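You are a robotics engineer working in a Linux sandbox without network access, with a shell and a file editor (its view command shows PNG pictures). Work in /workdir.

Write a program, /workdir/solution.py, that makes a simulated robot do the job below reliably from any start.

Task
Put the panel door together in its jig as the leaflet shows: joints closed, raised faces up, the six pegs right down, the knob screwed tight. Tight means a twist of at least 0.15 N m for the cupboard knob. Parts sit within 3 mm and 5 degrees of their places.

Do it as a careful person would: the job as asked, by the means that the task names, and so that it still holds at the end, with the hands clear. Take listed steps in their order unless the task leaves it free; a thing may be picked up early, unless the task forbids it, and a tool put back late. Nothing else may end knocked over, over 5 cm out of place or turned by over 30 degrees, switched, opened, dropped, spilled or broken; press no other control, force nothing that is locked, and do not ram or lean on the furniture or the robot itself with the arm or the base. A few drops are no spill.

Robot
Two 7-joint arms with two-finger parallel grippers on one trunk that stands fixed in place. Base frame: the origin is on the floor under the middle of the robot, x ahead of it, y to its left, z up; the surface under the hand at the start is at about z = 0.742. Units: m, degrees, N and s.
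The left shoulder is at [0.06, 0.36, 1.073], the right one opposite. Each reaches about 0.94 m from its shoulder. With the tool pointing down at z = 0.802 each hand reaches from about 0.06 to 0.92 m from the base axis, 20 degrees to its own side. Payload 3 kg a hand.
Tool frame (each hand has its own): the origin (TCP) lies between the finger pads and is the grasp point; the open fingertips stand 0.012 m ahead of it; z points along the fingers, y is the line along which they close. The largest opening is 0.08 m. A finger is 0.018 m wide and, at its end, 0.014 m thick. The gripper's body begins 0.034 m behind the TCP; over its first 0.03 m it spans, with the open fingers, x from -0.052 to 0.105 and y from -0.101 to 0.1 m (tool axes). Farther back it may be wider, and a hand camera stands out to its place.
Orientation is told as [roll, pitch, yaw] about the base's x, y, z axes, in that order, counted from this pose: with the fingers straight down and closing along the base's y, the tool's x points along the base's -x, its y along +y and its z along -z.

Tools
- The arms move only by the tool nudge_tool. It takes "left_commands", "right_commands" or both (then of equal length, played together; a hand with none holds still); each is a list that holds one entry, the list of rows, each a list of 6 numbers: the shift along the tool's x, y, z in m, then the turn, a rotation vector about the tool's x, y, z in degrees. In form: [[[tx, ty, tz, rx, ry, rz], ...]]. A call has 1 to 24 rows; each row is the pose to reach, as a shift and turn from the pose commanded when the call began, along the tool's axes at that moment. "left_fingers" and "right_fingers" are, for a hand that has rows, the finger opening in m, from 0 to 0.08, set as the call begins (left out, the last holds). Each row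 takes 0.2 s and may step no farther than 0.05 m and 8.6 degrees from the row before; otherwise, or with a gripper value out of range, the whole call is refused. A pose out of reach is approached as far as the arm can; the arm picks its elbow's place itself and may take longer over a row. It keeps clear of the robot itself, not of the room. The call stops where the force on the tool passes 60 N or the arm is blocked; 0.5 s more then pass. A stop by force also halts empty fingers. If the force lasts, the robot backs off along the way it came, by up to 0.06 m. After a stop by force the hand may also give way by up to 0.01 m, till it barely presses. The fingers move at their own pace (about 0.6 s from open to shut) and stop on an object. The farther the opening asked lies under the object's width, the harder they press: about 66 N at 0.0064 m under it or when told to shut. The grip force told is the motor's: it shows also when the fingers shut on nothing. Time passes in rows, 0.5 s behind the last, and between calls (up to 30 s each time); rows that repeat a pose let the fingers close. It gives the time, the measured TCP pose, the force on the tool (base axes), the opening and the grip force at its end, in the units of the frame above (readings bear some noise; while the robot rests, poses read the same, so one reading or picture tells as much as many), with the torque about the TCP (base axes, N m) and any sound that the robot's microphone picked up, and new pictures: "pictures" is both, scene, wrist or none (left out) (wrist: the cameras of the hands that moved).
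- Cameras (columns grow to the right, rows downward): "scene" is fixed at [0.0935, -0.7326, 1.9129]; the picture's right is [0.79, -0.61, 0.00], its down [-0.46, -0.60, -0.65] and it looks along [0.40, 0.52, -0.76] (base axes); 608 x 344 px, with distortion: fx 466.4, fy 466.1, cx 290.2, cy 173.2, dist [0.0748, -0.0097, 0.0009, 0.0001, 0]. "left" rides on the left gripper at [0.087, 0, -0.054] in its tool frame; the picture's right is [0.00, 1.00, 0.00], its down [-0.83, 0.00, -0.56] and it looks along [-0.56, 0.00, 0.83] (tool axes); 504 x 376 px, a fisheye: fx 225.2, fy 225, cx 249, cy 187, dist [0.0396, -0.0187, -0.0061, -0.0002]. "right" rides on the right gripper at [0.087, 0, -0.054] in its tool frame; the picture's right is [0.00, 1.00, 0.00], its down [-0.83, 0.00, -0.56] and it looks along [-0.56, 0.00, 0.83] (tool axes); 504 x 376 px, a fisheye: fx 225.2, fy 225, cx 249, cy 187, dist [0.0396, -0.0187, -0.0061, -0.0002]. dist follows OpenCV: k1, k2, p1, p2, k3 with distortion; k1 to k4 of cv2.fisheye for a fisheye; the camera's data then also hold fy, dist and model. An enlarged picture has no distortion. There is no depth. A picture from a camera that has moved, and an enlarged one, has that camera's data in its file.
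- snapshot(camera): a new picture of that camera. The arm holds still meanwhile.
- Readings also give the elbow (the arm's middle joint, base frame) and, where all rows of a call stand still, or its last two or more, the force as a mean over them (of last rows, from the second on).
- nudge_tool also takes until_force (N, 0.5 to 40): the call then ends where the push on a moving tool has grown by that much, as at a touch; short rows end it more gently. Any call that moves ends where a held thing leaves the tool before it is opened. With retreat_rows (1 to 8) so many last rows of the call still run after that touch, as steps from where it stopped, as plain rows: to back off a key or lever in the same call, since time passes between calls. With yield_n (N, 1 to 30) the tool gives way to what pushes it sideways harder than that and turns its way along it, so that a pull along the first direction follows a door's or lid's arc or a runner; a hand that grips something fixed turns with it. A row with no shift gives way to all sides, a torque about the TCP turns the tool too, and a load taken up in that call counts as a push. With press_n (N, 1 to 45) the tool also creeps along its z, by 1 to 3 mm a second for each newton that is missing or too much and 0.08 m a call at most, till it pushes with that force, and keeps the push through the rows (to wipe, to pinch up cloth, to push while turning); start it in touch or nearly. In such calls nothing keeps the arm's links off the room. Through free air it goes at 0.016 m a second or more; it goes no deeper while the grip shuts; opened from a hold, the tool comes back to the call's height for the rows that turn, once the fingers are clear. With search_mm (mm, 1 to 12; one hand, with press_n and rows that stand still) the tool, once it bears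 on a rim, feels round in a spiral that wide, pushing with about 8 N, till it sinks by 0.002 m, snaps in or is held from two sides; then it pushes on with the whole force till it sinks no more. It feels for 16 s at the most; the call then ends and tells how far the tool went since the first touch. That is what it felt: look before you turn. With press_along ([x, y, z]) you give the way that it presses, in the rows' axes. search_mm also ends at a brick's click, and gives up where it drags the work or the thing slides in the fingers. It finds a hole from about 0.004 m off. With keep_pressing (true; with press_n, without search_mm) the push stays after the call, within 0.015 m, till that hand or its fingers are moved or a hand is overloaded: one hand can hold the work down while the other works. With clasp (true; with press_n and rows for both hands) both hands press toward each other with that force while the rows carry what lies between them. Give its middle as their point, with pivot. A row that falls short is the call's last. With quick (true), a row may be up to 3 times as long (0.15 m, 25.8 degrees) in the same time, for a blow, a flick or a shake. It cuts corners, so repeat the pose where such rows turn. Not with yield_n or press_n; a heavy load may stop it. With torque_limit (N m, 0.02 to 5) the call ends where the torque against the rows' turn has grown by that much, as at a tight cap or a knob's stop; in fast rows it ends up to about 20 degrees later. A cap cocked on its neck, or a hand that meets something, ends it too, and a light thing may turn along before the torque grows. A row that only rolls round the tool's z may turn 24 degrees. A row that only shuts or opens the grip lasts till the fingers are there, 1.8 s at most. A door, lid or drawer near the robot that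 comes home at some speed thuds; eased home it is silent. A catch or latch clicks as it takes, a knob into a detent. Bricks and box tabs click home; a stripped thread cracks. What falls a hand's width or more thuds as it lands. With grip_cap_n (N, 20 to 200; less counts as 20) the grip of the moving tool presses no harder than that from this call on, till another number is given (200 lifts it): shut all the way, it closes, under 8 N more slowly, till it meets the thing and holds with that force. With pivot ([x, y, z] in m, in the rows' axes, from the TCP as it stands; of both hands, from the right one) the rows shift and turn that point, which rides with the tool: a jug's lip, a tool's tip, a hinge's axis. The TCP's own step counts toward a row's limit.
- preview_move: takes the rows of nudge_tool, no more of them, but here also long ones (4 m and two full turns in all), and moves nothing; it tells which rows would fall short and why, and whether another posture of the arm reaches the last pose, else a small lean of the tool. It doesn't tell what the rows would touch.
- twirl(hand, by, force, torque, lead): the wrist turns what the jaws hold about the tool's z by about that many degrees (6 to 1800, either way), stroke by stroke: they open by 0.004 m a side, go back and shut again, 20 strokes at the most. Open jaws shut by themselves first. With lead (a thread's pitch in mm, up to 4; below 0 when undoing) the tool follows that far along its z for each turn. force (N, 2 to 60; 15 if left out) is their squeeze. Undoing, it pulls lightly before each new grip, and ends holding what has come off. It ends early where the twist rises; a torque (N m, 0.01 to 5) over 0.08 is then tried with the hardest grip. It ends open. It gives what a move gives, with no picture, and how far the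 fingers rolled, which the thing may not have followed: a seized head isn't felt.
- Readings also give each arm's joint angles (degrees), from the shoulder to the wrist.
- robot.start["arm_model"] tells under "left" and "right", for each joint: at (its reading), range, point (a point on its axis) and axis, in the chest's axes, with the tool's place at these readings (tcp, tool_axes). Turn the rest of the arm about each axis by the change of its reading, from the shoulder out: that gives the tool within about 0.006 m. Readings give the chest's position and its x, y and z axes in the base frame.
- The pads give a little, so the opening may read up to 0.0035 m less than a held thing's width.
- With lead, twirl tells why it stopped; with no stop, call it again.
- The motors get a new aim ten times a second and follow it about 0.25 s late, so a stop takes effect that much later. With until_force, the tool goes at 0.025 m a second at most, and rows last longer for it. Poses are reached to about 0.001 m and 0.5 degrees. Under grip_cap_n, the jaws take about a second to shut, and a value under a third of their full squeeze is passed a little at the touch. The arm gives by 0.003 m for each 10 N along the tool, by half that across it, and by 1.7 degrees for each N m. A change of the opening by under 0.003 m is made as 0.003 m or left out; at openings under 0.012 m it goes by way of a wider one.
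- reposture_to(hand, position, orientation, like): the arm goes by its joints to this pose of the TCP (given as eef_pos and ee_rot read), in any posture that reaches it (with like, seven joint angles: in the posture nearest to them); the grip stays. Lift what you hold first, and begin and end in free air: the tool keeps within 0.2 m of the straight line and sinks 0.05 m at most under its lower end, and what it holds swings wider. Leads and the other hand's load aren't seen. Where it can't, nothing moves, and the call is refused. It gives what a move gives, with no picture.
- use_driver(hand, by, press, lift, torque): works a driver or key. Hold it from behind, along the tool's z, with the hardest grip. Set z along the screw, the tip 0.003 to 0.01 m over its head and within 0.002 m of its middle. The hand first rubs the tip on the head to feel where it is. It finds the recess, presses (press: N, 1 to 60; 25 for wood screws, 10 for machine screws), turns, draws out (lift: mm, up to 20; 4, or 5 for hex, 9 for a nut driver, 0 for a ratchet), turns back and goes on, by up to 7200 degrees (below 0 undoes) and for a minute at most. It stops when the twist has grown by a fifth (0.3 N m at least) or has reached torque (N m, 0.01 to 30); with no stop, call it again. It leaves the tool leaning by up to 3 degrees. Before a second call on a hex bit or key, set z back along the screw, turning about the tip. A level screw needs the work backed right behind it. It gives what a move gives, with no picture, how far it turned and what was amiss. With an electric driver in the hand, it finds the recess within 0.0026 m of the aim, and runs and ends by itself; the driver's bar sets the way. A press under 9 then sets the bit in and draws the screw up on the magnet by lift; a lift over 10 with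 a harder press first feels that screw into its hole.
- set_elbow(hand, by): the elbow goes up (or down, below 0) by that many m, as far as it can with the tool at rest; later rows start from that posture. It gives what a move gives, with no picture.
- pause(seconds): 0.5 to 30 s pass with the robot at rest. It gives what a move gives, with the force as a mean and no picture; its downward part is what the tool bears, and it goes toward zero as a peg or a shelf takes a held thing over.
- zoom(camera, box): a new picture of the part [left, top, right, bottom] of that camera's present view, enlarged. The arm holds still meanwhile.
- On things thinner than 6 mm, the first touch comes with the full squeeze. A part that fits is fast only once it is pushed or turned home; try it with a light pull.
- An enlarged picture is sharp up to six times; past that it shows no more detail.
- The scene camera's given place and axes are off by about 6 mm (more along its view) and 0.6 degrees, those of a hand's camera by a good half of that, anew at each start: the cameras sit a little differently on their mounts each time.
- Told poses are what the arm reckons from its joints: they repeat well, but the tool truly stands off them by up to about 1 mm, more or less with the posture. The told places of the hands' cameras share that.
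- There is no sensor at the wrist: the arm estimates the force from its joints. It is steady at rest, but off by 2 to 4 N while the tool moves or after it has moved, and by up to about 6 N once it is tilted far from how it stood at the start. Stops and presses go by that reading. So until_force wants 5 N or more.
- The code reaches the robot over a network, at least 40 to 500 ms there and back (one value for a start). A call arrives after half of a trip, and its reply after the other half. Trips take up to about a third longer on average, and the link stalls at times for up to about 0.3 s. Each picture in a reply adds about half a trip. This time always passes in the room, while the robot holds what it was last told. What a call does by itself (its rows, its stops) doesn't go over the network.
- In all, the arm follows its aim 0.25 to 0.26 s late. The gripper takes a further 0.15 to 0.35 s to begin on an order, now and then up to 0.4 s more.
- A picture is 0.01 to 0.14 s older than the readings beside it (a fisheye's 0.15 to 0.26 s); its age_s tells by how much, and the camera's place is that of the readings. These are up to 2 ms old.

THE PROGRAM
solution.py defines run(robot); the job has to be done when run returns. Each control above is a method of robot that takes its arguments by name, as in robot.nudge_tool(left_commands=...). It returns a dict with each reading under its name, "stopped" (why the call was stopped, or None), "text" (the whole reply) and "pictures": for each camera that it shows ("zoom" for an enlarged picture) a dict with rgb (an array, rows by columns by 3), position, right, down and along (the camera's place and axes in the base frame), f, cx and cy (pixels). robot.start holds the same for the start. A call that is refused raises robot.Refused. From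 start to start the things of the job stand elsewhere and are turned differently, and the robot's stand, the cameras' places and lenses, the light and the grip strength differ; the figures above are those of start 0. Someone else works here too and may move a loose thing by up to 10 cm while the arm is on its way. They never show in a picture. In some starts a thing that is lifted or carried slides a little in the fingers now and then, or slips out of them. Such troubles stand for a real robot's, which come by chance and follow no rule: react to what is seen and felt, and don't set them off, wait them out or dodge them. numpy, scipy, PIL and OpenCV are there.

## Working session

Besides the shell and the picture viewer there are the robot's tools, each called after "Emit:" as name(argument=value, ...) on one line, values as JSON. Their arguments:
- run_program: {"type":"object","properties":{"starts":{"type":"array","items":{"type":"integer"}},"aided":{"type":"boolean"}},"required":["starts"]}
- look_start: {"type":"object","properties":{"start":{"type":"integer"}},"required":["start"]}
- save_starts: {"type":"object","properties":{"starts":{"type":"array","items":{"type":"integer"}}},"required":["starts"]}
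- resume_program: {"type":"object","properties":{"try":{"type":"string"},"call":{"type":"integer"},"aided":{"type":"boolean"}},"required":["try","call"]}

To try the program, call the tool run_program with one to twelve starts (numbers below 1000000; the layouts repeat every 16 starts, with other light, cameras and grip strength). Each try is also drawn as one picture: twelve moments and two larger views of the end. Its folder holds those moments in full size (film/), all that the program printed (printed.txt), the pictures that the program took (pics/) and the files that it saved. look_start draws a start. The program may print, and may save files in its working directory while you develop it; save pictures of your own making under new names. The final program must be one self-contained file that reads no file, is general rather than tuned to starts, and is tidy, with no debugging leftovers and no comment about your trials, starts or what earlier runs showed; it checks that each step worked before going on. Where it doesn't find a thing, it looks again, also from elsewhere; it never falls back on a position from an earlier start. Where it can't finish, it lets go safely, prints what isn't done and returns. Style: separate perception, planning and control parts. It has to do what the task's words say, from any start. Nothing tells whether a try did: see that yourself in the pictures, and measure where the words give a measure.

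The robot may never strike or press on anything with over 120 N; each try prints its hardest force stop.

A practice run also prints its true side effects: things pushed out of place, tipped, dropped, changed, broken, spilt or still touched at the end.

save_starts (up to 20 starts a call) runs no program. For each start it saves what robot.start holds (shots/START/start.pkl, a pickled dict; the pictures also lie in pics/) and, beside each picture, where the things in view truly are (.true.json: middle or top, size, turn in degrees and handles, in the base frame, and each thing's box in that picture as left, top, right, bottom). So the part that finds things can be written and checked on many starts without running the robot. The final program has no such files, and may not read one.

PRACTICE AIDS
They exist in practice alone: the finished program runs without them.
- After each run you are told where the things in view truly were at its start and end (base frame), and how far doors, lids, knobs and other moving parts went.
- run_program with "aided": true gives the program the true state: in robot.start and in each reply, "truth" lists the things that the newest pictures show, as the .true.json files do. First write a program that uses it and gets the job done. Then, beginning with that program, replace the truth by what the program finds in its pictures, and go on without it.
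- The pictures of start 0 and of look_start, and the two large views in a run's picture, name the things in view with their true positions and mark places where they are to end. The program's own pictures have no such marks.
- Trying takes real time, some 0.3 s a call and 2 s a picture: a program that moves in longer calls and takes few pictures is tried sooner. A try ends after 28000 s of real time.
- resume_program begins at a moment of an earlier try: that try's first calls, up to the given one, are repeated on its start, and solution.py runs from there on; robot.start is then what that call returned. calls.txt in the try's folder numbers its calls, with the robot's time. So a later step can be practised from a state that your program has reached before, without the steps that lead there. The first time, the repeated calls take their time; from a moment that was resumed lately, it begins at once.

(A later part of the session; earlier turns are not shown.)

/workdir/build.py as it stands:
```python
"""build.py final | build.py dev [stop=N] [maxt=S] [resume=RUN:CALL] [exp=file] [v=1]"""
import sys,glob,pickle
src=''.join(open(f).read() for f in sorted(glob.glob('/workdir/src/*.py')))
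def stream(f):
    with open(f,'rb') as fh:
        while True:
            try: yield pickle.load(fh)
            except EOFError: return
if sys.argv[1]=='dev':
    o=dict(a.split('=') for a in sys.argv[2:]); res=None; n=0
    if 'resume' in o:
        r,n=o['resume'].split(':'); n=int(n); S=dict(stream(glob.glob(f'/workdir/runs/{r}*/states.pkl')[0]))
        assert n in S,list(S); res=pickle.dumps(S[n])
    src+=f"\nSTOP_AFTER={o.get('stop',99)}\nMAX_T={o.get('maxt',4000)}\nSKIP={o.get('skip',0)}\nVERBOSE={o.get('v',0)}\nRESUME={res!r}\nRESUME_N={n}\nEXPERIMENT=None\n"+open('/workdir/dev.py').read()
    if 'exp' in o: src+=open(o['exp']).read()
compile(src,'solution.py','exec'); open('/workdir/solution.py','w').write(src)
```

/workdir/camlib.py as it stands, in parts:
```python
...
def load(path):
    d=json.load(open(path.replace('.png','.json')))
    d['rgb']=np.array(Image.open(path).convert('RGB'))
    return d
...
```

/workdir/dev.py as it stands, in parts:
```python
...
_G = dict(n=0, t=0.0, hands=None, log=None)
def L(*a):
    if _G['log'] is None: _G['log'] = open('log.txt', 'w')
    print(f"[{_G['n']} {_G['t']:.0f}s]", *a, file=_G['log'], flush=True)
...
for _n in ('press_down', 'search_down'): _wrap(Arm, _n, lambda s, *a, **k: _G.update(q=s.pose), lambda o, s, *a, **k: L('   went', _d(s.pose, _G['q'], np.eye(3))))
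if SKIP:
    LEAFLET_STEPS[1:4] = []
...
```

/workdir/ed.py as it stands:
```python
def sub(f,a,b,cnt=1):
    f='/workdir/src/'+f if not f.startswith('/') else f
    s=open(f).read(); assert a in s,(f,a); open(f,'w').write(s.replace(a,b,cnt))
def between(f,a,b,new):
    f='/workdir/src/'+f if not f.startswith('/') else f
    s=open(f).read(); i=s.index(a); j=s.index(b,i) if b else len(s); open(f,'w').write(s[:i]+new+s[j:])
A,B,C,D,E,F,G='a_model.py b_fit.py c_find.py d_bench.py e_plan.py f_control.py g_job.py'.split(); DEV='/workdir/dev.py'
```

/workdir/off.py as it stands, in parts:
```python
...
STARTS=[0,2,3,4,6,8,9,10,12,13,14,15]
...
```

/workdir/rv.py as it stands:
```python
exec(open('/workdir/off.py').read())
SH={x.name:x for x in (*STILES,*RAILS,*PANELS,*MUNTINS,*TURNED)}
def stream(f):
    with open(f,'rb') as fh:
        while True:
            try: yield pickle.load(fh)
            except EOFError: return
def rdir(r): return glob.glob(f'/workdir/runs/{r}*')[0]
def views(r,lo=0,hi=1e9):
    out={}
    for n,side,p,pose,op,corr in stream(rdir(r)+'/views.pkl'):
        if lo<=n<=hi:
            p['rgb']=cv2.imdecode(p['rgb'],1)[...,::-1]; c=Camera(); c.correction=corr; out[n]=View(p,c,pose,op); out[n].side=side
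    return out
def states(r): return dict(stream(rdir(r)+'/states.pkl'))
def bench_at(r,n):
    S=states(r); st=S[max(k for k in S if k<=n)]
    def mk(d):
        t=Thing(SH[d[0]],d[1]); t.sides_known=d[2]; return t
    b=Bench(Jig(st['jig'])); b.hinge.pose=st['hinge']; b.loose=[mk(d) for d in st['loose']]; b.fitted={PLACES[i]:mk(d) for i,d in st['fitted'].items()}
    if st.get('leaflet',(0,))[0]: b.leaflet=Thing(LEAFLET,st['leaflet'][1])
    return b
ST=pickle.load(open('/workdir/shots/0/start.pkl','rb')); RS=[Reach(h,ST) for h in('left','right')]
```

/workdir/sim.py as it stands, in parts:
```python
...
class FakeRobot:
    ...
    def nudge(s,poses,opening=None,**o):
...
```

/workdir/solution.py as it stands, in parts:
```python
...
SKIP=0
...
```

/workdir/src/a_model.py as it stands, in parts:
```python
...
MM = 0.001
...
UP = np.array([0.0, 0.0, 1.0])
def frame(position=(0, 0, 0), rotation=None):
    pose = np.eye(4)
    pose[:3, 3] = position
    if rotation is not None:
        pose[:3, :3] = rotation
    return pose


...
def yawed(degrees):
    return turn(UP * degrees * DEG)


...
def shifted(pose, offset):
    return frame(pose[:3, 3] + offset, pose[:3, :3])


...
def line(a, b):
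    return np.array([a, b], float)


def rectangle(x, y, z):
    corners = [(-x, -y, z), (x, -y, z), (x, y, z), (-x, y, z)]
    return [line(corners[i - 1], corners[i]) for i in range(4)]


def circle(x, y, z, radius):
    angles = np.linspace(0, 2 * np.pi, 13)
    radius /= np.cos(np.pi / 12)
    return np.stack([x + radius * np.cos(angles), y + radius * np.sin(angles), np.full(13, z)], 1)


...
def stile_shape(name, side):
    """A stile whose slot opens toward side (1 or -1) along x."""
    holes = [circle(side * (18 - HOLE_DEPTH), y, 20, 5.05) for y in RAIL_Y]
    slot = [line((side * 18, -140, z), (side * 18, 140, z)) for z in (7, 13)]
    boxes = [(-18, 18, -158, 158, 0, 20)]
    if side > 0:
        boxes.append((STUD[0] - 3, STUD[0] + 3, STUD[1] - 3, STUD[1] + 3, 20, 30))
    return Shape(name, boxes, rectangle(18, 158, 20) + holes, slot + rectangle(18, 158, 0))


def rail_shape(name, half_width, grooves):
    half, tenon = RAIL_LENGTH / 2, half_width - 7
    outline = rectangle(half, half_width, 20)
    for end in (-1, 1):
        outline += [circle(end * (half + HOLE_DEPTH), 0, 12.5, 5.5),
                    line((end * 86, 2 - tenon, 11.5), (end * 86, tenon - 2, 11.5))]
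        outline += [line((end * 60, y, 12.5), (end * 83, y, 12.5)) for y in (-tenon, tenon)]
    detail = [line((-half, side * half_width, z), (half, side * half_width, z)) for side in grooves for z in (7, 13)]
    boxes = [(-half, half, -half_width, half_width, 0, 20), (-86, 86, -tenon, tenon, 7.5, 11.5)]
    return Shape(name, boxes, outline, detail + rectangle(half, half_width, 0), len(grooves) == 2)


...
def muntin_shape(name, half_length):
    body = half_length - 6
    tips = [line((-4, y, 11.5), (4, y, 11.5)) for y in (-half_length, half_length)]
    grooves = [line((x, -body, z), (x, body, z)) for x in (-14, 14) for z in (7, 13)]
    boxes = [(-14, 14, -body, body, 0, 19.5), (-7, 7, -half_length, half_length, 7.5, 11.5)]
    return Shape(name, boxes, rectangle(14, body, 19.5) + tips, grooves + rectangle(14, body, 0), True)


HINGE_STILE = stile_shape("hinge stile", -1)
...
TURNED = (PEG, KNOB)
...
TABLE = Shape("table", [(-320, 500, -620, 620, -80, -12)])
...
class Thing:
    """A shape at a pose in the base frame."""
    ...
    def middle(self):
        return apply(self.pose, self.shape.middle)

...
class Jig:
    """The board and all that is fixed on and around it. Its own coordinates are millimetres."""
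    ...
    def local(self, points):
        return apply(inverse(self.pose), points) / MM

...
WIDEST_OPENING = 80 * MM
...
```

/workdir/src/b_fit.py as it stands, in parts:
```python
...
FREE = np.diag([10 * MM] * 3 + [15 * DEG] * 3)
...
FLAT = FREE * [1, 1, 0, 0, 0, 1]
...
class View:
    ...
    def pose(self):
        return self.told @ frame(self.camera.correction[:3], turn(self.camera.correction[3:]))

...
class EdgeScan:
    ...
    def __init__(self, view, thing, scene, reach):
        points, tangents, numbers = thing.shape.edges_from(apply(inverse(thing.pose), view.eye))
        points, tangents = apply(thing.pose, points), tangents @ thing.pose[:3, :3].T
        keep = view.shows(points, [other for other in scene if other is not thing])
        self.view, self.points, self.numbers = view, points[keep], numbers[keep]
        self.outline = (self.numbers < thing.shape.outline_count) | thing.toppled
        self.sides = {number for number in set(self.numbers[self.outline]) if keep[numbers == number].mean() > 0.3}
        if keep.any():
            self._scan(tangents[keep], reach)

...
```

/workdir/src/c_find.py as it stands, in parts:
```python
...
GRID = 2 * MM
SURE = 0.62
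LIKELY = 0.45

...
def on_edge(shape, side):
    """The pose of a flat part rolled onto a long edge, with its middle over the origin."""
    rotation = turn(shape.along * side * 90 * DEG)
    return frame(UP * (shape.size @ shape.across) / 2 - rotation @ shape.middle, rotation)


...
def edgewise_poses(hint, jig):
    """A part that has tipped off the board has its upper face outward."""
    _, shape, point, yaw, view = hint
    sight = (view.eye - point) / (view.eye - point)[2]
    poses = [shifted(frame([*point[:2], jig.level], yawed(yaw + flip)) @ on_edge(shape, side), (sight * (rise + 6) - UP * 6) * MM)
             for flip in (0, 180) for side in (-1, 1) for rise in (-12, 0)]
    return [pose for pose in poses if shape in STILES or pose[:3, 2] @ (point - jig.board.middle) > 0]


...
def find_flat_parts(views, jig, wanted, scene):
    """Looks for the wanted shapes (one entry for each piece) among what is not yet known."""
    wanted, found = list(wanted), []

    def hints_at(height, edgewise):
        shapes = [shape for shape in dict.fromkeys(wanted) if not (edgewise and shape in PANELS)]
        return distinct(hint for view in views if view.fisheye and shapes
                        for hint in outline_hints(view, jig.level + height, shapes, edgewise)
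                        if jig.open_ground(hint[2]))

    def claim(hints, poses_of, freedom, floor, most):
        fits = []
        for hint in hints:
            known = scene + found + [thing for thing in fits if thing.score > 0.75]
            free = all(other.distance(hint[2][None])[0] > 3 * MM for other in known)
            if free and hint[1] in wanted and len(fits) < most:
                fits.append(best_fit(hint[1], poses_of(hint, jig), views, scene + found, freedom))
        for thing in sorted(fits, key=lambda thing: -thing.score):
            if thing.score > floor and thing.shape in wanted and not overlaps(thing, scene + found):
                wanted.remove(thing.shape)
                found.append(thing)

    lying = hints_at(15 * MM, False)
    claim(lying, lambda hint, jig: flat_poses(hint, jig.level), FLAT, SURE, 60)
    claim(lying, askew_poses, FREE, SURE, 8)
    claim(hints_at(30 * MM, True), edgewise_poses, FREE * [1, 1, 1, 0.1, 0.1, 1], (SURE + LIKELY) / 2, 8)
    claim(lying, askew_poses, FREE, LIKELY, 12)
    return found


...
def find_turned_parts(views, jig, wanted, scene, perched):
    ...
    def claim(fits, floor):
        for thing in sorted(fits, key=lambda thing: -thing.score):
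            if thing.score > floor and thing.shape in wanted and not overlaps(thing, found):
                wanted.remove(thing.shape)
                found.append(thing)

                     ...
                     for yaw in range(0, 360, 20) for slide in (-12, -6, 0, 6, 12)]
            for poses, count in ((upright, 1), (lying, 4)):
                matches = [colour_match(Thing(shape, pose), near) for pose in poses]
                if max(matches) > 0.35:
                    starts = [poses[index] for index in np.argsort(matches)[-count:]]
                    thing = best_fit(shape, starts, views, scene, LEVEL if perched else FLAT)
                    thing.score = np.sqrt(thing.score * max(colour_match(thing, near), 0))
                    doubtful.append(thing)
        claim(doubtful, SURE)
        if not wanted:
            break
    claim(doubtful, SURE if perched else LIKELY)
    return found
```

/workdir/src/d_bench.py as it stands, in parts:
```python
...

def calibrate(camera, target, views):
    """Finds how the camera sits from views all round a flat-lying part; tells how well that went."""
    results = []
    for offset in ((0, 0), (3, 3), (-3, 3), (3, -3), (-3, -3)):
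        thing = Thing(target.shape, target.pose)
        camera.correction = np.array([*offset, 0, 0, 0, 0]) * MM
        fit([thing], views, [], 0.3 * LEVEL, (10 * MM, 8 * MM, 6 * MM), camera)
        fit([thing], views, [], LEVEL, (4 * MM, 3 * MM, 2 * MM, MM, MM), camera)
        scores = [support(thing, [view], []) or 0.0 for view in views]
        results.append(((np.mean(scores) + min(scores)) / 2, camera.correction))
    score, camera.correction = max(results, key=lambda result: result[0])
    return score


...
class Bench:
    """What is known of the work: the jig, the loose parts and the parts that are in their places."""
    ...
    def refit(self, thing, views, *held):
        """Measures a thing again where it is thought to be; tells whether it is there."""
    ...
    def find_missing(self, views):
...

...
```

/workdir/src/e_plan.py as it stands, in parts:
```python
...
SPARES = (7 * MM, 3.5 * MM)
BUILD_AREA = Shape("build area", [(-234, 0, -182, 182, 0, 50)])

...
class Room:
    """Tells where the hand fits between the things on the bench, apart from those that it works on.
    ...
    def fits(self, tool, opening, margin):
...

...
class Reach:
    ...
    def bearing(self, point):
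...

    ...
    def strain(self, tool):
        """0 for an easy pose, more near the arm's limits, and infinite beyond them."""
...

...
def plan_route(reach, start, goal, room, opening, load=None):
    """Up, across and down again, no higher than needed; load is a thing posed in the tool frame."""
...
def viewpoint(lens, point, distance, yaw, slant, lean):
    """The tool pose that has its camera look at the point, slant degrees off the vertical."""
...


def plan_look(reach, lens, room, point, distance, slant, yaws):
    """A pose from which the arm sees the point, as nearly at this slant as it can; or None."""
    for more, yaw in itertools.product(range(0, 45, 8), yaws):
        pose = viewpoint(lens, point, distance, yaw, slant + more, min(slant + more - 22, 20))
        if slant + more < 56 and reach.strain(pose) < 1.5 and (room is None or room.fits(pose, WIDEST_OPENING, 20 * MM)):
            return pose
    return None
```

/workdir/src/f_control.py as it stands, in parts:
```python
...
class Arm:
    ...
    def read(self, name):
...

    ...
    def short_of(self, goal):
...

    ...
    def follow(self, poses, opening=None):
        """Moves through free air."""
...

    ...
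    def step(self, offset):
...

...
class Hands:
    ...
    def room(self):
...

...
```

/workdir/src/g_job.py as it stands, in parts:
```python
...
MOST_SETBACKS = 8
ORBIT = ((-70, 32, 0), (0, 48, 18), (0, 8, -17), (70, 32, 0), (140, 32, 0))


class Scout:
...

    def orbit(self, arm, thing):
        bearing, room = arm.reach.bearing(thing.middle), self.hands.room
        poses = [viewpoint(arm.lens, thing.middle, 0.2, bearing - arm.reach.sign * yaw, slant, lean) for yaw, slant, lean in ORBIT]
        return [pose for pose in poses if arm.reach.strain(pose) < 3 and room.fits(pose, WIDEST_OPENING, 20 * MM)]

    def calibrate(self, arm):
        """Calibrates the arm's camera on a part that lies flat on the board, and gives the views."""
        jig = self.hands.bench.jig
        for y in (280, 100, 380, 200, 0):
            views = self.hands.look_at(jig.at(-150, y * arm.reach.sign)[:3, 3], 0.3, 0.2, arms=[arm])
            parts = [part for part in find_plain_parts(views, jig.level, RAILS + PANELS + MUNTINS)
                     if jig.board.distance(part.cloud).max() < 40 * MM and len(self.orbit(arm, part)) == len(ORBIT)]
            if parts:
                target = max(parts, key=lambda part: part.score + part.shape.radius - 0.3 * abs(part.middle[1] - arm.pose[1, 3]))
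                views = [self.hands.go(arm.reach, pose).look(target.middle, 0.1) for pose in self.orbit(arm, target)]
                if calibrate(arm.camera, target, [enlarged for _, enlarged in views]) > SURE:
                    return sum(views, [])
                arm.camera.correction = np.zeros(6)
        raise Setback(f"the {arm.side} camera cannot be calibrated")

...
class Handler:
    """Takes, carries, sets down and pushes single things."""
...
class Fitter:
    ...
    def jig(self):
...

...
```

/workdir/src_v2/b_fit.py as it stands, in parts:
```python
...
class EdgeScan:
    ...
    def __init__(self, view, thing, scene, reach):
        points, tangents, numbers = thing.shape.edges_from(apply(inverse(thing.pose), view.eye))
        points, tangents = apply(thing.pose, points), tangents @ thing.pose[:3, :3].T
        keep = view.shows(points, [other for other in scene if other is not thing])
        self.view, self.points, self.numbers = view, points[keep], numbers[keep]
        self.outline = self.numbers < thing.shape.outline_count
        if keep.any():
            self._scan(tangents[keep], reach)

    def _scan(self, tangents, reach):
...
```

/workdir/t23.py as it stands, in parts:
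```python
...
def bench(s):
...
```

View /workdir/pics/m1.png

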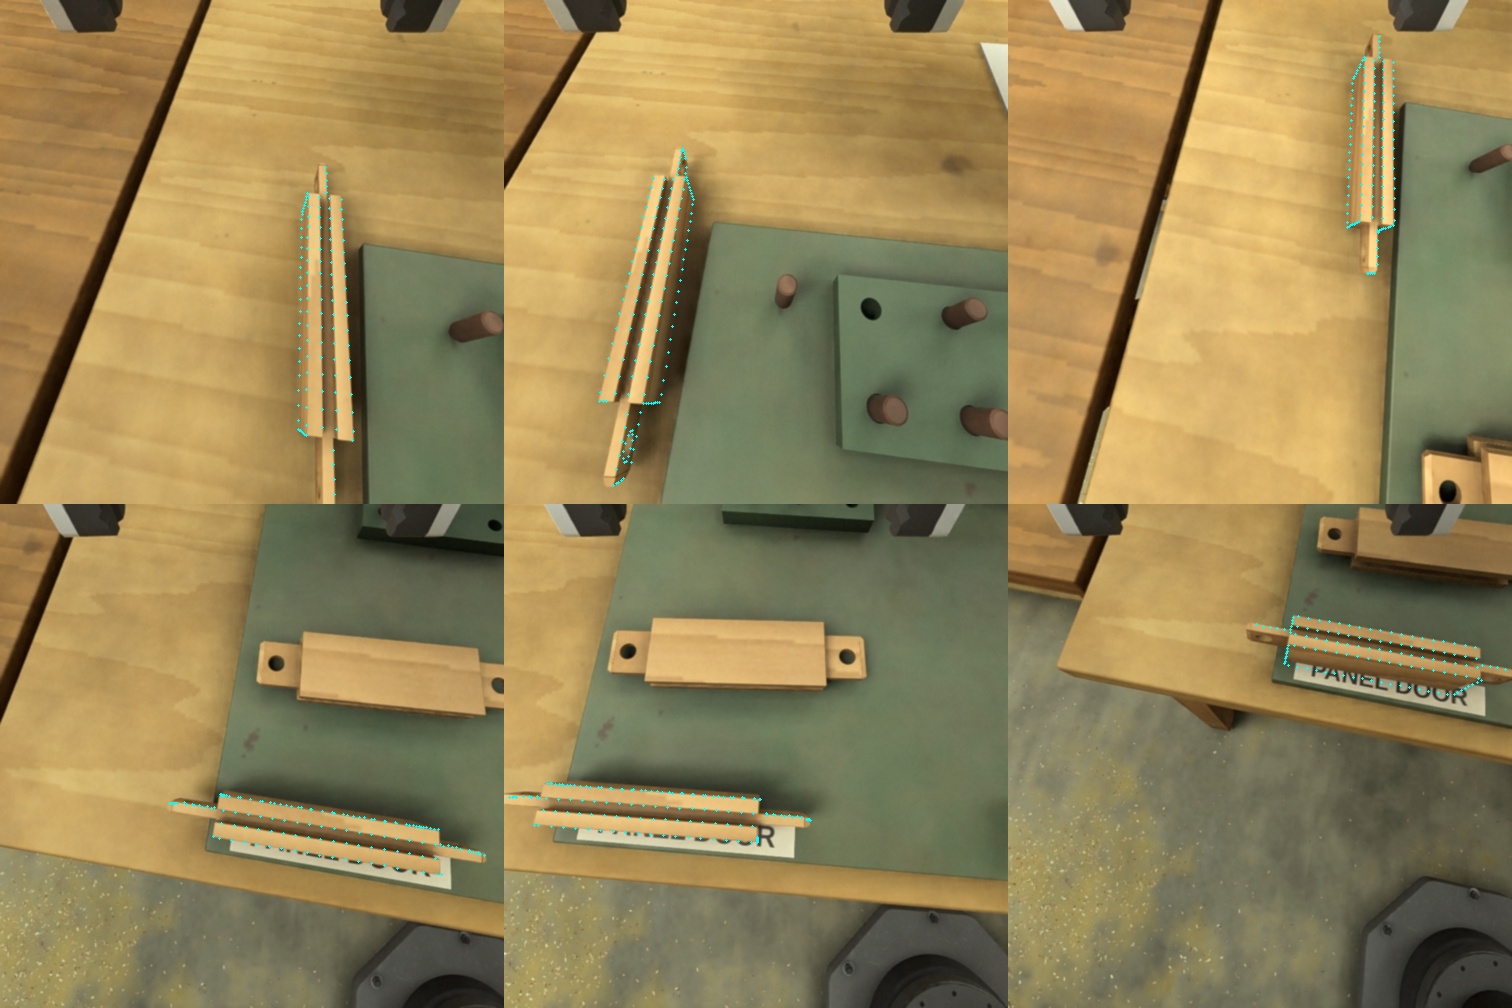

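```bash
cd /workdir && python - <<'E'
exec(open('ed.py').read())
sub(B,'''        self.outline = (self.numbers < thing.shape.outline_count) | thing.toppled
''','''        self.outline = self.numbers < thing.shape.outline_count
        if thing.toppled and thing.shape not in TURNED:
            self.outline = (np.abs(tangents[keep, 2]) < 0.5) & (self.points[:, 2] > thing.middle[2] + 7 * MM)
''')
sub(A,'''def circle(''','''def lower_edges(x, y, z):
    return rectangle(x, y, 0) + [line((a, b, 0), (a, b, z)) for a in (-x, x) for b in (-y, y)]


def circle(''')
sub(A,'slot + rectangle(18, 158, 0)','slot + lower_edges(18, 158, 20)')
sub(A,'detail + rectangle(half, half_width, 0)','detail + lower_edges(half, half_width, 20)')
sub(A,'grooves + rectangle(14, body, 0)','grooves + lower_edges(14, body, 19.5)')
between(C,'    poses = [shifted(frame([*point[:2], jig.level], yawed(yaw + flip))','    return [pose for','''    over_hint = jig.level + shape.size @ shape.across - point[2]
    poses = [frame([*(point + sight * (over_hint + rise))[:2], jig.level + rise], yawed(yaw + flip)) @ on_edge(shape, side)
             for flip in (0, 180) for side in (-1, 1) for rise in (TABLE.height, 0, HINGE_STILE.height)]
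''')
sub(C,'edgewise_poses, FREE * [1, 1, 1, 0.1, 0.1, 1], (SURE + LIKELY) / 2, 8)','edgewise_poses, FLAT, (SURE + LIKELY) / 2, 10)')
sub(C,'''        claim(doubtful, SURE)
        if not wanted:
            break
    claim(doubtful, SURE if perched else LIKELY)
''','''        claim(doubtful, CERTAIN if perched else SURE)
        if not wanted:
            break
    if not perched:
        claim(doubtful, LIKELY)
''')
sub(C,'SURE = 0.62\n','CERTAIN = 0.72\nSURE = 0.62\n')
E
cat > t30.py <<'E'
exec(open('rv.py').read())
r='016_start45'
for lo,hi,hv in ((45,83,132),(133,144,148),(149,160,203),(216,227,230),(259,270,273),(285,296,301)):
    V=list(views(r,lo,hi).values()); b=bench_at(r,max(lo,83)); t0=time.time()
    b.loose=[t for t in b.loose if not t.toppled]
    old=list(b.loose); b.find_missing(V)
    for t in b.loose:
        if t not in old: print(lo,t.shape.name,b.jig.local(t.middle).round(1),'tilt',round(t.tilt),'up',t.pose[:3,2],round(t.score,2),b.refit(t,list(views(r,hv-1,hv).values())),b.jig.local(t.middle).round(1),round(t.score,2))
for s in (2,3,15,10):
    b=None
E
python t30.py; sed -n 1,200p sim.py | cut -c1-200
```

```text
45 end rail [ 16.7 465.1   6. ] tilt 90 up [-0.01  1.    0.  ] 0.68 True [ 16.9 464.    6. ] 0.6
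133 end rail [ 16.7 464.5   6. ] tilt 90 up [-0.01  1.    0.  ] 0.69 True [ 16.5 464.1   6. ] 0.56
149 end rail [ 16.5 464.5   6. ] tilt 90 up [-0.01  1.    0.  ] 0.77 True [ 16.7 464.6   6. ] 0.6
216 end rail [-258.3  375.6   18. ] tilt 90 up [-1.    0.05  0.  ] 0.79 True [-258.4  375.3   18. ] 0.66
259 end rail [-271.6  281.3   18. ] tilt 90 up [-0.99 -0.1   0.  ] 0.81 True [-271.4  281.2   18. ] 0.83
285 end rail [-277.7  283.1   18. ] tilt 90 up [-1.    0.03  0.  ] 0.77 True [-277.5  283.3   18. ] 0.78
# kinematic dry run of the job on known layouts
exec(open('/workdir/rv.py').read())
import random,traceback
class FakeRobot:
    class Refused(Exception): pass
    start=ST
    def twirl(s,**k): return {}
    set_elbow=reposture_to=twirl
LOG=[]
def L(*a): pass
def install():
    Arm.pose=property(lambda s: s.__dict__.get('aim',None) if 'aim' in s.__dict__ else frame(s.read('eef_pos'),POINTING_DOWN))
    Arm.opening=property(lambda s: s.__dict__.get('op',0.08))
    def nudge(s,poses,opening=None,**o):
        prev=s.aim; z0=prev[2,3]
        for p in poses:
            assert np.linalg.norm((p-prev)[:3,3])<0.05 and np.linalg.norm(turn_vector(prev[:3,:3].T@p[:3,:3]))<8.6*DEG,'row too long'
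            st,bend,roll=s.reach.posture(p)
            if st>0.995 or abs(roll)>162 or bend<-14 or st<.3: LOG.append(f'!reach {s.side} {st:.3f} {bend:.0f} {roll:.0f}')
            prev=p
        assert len(poses)<=24
        s.aim=poses[-1]; T[0]+=0.2*len(poses)+.7
        if opening is not None: s.op=opening if opening>0 or not s.__dict__.get('want') else s.want
        return 'until_force' in o and s.opening==0 and poses[-1][2,3]<z0-.02
    Arm.nudge=nudge; Arm.use=lambda s,*a,**k:None; Arm.look=lambda s,*a:[]
    g=Handler.grip
    def grip(s,t):
        for a in s.hands.arms: a.want=t.grasp.width
        lean=round(angle_between(t.grasp.pose[:3,2],-UP)*-np.sign(t.grasp.pose[2,0]))
        LOG.append(f"{t.thing.shape.name.replace(' ','')[:7]}:{t.reach.side[0]}{lean or ''}{'' if t.opening-t.grasp.width>.01 else '*'}")
        g(s,t)
        for a in s.hands.arms: a.want=None
    Handler.grip=grip
    m=Handler.move
    def move(s,t):
        LOG.append('PARK'); s.scout.last=t; m(s,t)
    Handler.move=move
    Arm.screw=lambda *a:'tight'; Bench.refit_height=lambda *a:0
    pu=Handler.push
    Handler.push=lambda s,p,o=0:(o or LOG.append('SHOVE'),pu(s,p,o))
    Scout.confirm=lambda s,*a:None
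    def find_again(s,pts):
        b=s.hands.bench
        if b.missing():
            t=s.last; th=Thing(t.thing.shape,frame([*t.goal[:2,3],b.jig.level],yawed(heading(t.goal[:3,:3]@t.thing.shape.along)-heading(t.thing.shape.along)))); th.sides_known=True; b.loose.append(t.t
    Scout.find_again=find_again
    Bench.refit=lambda s,*a:True; Bench.follow_board=lambda s,*a:None
    globals()['refit_in_hand']=lambda t,*a:t
install(); T=[0]
LY={0:0,2:34.5,3:0,4:0,6:0,8:-45,9:-67,10:-54,12:62,13:0,14:0,15:0}
def dry(jigpose,things,tag,ly=None):
    LOG.clear(); T[0]=0; t0=time.time()
    hands=Hands(FakeRobot()); b=hands.bench=Bench(Jig(jigpose)); b.loose=[Thing(SH[n],p) for n,p in things]
    for t in b.loose: t.sides_known=True
    b.leaflet=Thing(LEAFLET,b.jig.at(0,LY[tag] if ly is None else ly)@LEAFLET_POSE)
    if b.missing(): print(tag,'missing',[s.name for s in b.missing()])
    for sh in b.missing():
        t=Thing(sh,frame()); t.pose=sum(free_spots(b,t,b.jig.at(-100,-400)[:3,3]),[])[0]; t.sides_known=True; b.loose.append(t)
    f=Fitter(Handler(hands,Scout(hands))); ok=True
    try:
        for step in LEAFLET_STEPS:
            for k in range(30):
                places=[p for p in step if p not in b.fitted]
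                if not places: break
                f.advance()
            else: raise Setback('loop')
    except Setback as e: LOG.append('SETBACK '+str(e)); ok=False
    except Exception: LOG.append(traceback.format_exc()[-700:]); ok=False
    out=[k if n==1 else f'{k}x{n}' for k,n in ((k,len(list(g))) for k,g in itertools.groupby(LOG,key=lambda x:x))]
    print(tag,'OK' if ok else 'FAIL',len(b.fitted),f'{T[0]:.0f}s cpu{time.time()-t0:.0f}',' '.join(out) if (not ok or not QUIET) else f"parks {LOG.count('PARK')} shoves {LOG.count('SHOVE')} reach {sum
    return b
QUIET=False
if __name__=='__main__' and 'sim.py' in sys.argv[0]:
    for s in map(int,sys.argv[1:]): dry(*pickle.load(open(f'data/bench{s}.pkl','rb')),s)
```

```bash
cd /workdir && cat > t30.py <<'E'
exec(open('rv.py').read())
lens=np.array([.087,0,-.054])
for s in STARTS:
    jp,things=pickle.load(open(f'data/bench{s}.pkl','rb')); b=Bench(Jig(jp)); room=Room(b); out=[]
    for R in RS:
        o=[]
        for n,p in things:
            t=Thing(SH[n],p)
            if t.shape in TURNED or t.tilt>1: continue
            poses=[viewpoint(lens,t.middle,.2,R.bearing(t.middle)-R.sign*y,sl,le) for y,sl,le in ORBIT]
            ok=''.join('.' if R.strain(p)>=3 else 'x' if not room.fits(p,.08,.02) else 'O' for p in poses)
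            if ok.count('O')>=3: o.append(n[0]+n.split()[1][0]+':'+ok)
        out.append(' '.join(o))
    print(s,' || '.join(out))
E
python t30.py
```

```text
0 er:OOOOO lm:OOOOO er:OOOOO lr:OOOOO sm:OO.OO sp:OO.OO ks:OOOOO || lp:OOOOO sp:OOOOO lm:OOOOO lp:OO.OO lr:OO.OO sm:OOOOO sp:OOOOO ks:OOOOO
2 ks:OOOOO er:OOOOO sm:OOOOO lm:OO.OO lr:OOOOO sp:OOOOO || ks:OO.OO lp:OO.OO lm:OO.OO sp:OO.O.
3 ks:OOOOO sp:OO.O. er:OO.OO er:OOOOO sm:OO.O. lm:OO.OO lr:OOOOO || ks:OOOOO lp:OOOOO sp:OOOOO sm:OO.OO lm:OOOOO sp:OO.OO lp:OO.O.
4 er:OOOOO sp:OO.OO sm:OOOOO ks:O.OOO sp:OO.OO lm:OOOOO er:OOOOO lr:O.OOO || er:OO.OO sp:OO.OO lp:OOOOO sm:OOOOO ks:OOOOO sp:OOOOO lm:OOOOO
6 sp:OOOOO ks:OOOOO sp:OO.OO sm:OOOOO lr:OOOOO er:O.OOO er:OOOOO lm:OO.OO lp:OO.O. || sp:OOOOO ks:OOOOO sp:OOOOO sm:OOOOO lm:O.OOO lp:OOOOO lp:OOOOO
8 ks:OOOOO er:OOOOO sm:OOOOO sp:OO.OO lr:OOOOO er:OOOOO || ks:OOOOO sp:OOOOO er:OO.O. sm:OOOOO sp:OOOOO lm:OOOOO lp:OOOOO lp:OOOOO
9 ks:OOOOO er:OOOOO lr:OOOOO sm:OO.O. er:OOOOO || sp:OOOOO lp:OOOOO sp:OOOOO ks:OOOOO er:OO.OO lr:OO.O. lp:OOOOO sm:O.OOO
10 sp:OO.O. er:OOOOO sm:OO.OO lr:OOOOO er:OOOOO ks:OOOOO || lp:OOOOO sp:OOOOO sp:OOOOO lm:O.OOO sm:OOOOO er:OO.OO lp:OO.OO ks:OOOOO
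12 ks:OOOOO sp:OO.OO er:OOOOO lm:OO.OO sm:OOOOO lr:OOOOO || ks:OOOOO sp:OOOOO lp:OOOOO sp:OO.Ox lm:OO.OO sm:OO.O.
13 sp:OO.OO lr:OOOOO er:OO.OO ks:OOOOO sm:OOOOO || sp:OOOOO sp:OOOOO er:OOOOO ks:OOOOO lp:OOOOO lp:OO.OO lm:OOOOO sm:OOOOO
14 sp:OO.OO lp:OO.OO er:O.OOO er:OOOOO sp:OOOOO sm:OOOOO ks:O.OOO lr:OOOOO || sp:OOOOO lp:OOOOO lp:OOOOO er:OO.OO sp:OOOOO sm:OOOOO ks:OOOOO
15 ks:OOOOO er:OOOOO sp:OO.OO er:OOOOO sm:OO.OO lr:OOOOO || ks:OOOOO sp:OO.OO lp:OOOOO sp:OOOOO er:OO.OO lm:OOOOO sm:OOOOO
```

```bash
cd /workdir && python - <<'E'
exec(open('ed.py').read())
between(G,'    def orbit(','    def calibrate','''    def orbit(self, arm, thing):
        return list(plan_orbit(arm.reach, arm.lens, self.hands.room, thing.middle))

''')
sub(G,"ORBIT = ((-70, 32, 0), (0, 48, 18), (0, 8, -17), (70, 32, 0), (140, 32, 0))\n","")
sub(E,"BUILD_AREA = ","ORBIT = ((-70, 32, 0), (0, 48, 18), (0, 8, -17), (70, 32, 0), (140, 32, 0))\nBUILD_AREA = ")
sub(E,'def plan_look(','''def plan_orbit(reach, lens, room, point):
    """Poses that see the point from all round, each as near to its slant as the arm manages."""
    for yaw, slant, lean in ORBIT:
        for more in (0, 8, -8, 16, -16):
            pose = viewpoint(lens, point, 0.2, reach.bearing(point) - reach.sign * yaw, slant + more, lean + more)
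            if reach.strain(pose) < 3 and room.fits(pose, WIDEST_OPENING, 20 * MM):
                yield pose
                break


def plan_look(''')
sub(G,"part.score + part.shape.radius - 0.3 * abs(part.middle[1] - arm.pose[1, 3]))","part.score + part.shape.radius - 0.5 * arm.short_of(part.pose))")
# dev: practice drops
s=open('dev.py').read()
s=s.replace("if SKIP:","""if DROPS:
    import random as _rd
    _bring = Handler.bring
    def _dropping(s, transfer, height):
        if 'rng' not in _G: _G['rng'] = _rd.Random(round(s.bench.jig.pose[0, 3] * 1e6)); _G['drops'] = 0
        rng = _G['rng']
        if rng.random() < DROPS:
            arm = s.hands.arm; arm.step(UP * 25 * MM)
            route = plan_route(arm.reach, arm.aim, shifted(transfer.goal @ transfer.grasp.pose, UP * height), s.hands.room, arm.opening, arm.load)
            k = rng.randrange(len(route)); L('PRACTICE DROP', arm.load.shape.name, k, len(route), s.bench.jig.local((route[k] @ arm.load.pose)[:3, 3]))
            arm.follow(route[:k + 1])
            arm.nudge(route[k:k + 4], arm.opening + 6 * MM)
        return _bring(s, transfer, height)
    Handler.bring = _dropping
if SKIP:""")
open('dev.py','w').write(s)
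s=open('build.py').read().replace("\\nSKIP=","\\nDROPS={o.get('drops',0)}\\nSKIP="); open('build.py','w').write(s)
E
(python sim.py 0 2 3 4 6 8 > o1.txt 2>&1 & python sim.py 9 10 12 13 14 15 > o2.txt 2>&1; wait); cat o1.txt o2.txt | cut -c1-420
```

```text
0 OK 17 484s cpu18 lockrai:l endrail:l PARK longmun:l PARK shortpa:l endrail:l shortpa:l longpan:r longmun:r shortmu:r shortpa:r longpan:r knobsti:r peg:l10 peg:lx5 knob:r
2 OK 17 500s cpu16 PARK shortmu:l endrail:l lockrai:l PARK shortpa:l PARK knob:l endrail:l longpan:r shortpa:l10 longmun:l-10 shortmu:l longpan:r20 shortpa:l knobsti:l peg:l10 peg:lx5 knob:l
3 OK 17 535s cpu14 endrail:l lockrai:l PARK shortmu:r PARK knob:r endrail:l10 longpan:r shortpa:r10 longmun:r shortmu:r10 shortpa:r10 longpan:r-20 knobsti:r peg:l-40 peg:l20x2 peg:lx3 knob:r
4 OK 17 483s cpu16 PARK peg:l endrail:l lockrai:l PARK shortmu:l endrail:l longpan:r shortpa:r shortmu:l longmun:r shortpa:r longpan:r knobsti:l peg:lx6 knob:l
6 OK 17 504s cpu16 endrail:l lockrai:l PARK shortmu:l endrail:l shortpa:r longpan:r shortmu:l longmun:r shortpa:r longpan:r knobsti:l-40 peg:lx5 peg:l40* knob:l
8 OK 17 500s cpu17 PARK knobsti:l endrail:l PARK shortmu:l lockrai:l endrail:l shortpa:r longpan:r shortmu:l longmun:r shortpa:r longpan:r knobsti:r peg:l10 peg:lx5 knob:r
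9 OK 17 476s cpu17 endrail:l PARK knobsti:l lockrai:l endrail:l shortpa:r longpan:r shortmu:r longmun:r shortpa:r longpan:r knobsti:r-40 peg:l20 peg:lx5 knob:r
10 OK 17 490s cpu15 endrail:l lockrai:l PARK shortmu:r-10 endrail:l longpan:r shortpa:r shortmu:r longmun:r shortpa:r longpan:r knobsti:r peg:l20 peg:lx5 knob:r
12 OK 17 544s cpu18 PARK shortmu:l lockrai:l PARK peg:l endrail:l PARK shortpa:r PARK longmun:r endrail:l longpan:r shortpa:r longmun:r shortmu:l shortpa:r longpan:r knobsti:r peg:l20 peg:lx5 knob:r
13 OK 17 503s cpu16 endrail:l PARK endrail:lx2 PARK shortmu:l lockrai:l shortpa:r longpan:r shortmu:l longmun:r shortpa:r longpan:r knobsti:r peg:l20 peg:lx5 knob:r
14 missing ['long muntin']
14 OK 17 448s cpu16 endrail:l lockrai:l PARK shortpa:l endrail:l longpan:r shortpa:l shortmu:r longmun:r shortpa:r longpan:r knobsti:l peg:lx6 knob:l
15 OK 17 534s cpu30 PARK endrail:lx2 lockrai:l PARK shortpa:r endrail:l shortpa:r longpan:r longmun:r shortmu:r shortpa:r longpan:r-40 knobsti:r peg:l20 peg:lx4 PARK peg:l peg:l-70 knob:r
```

```bash
cd /workdir && python build.py dev maxt=2600
```

```text
(no output)
```

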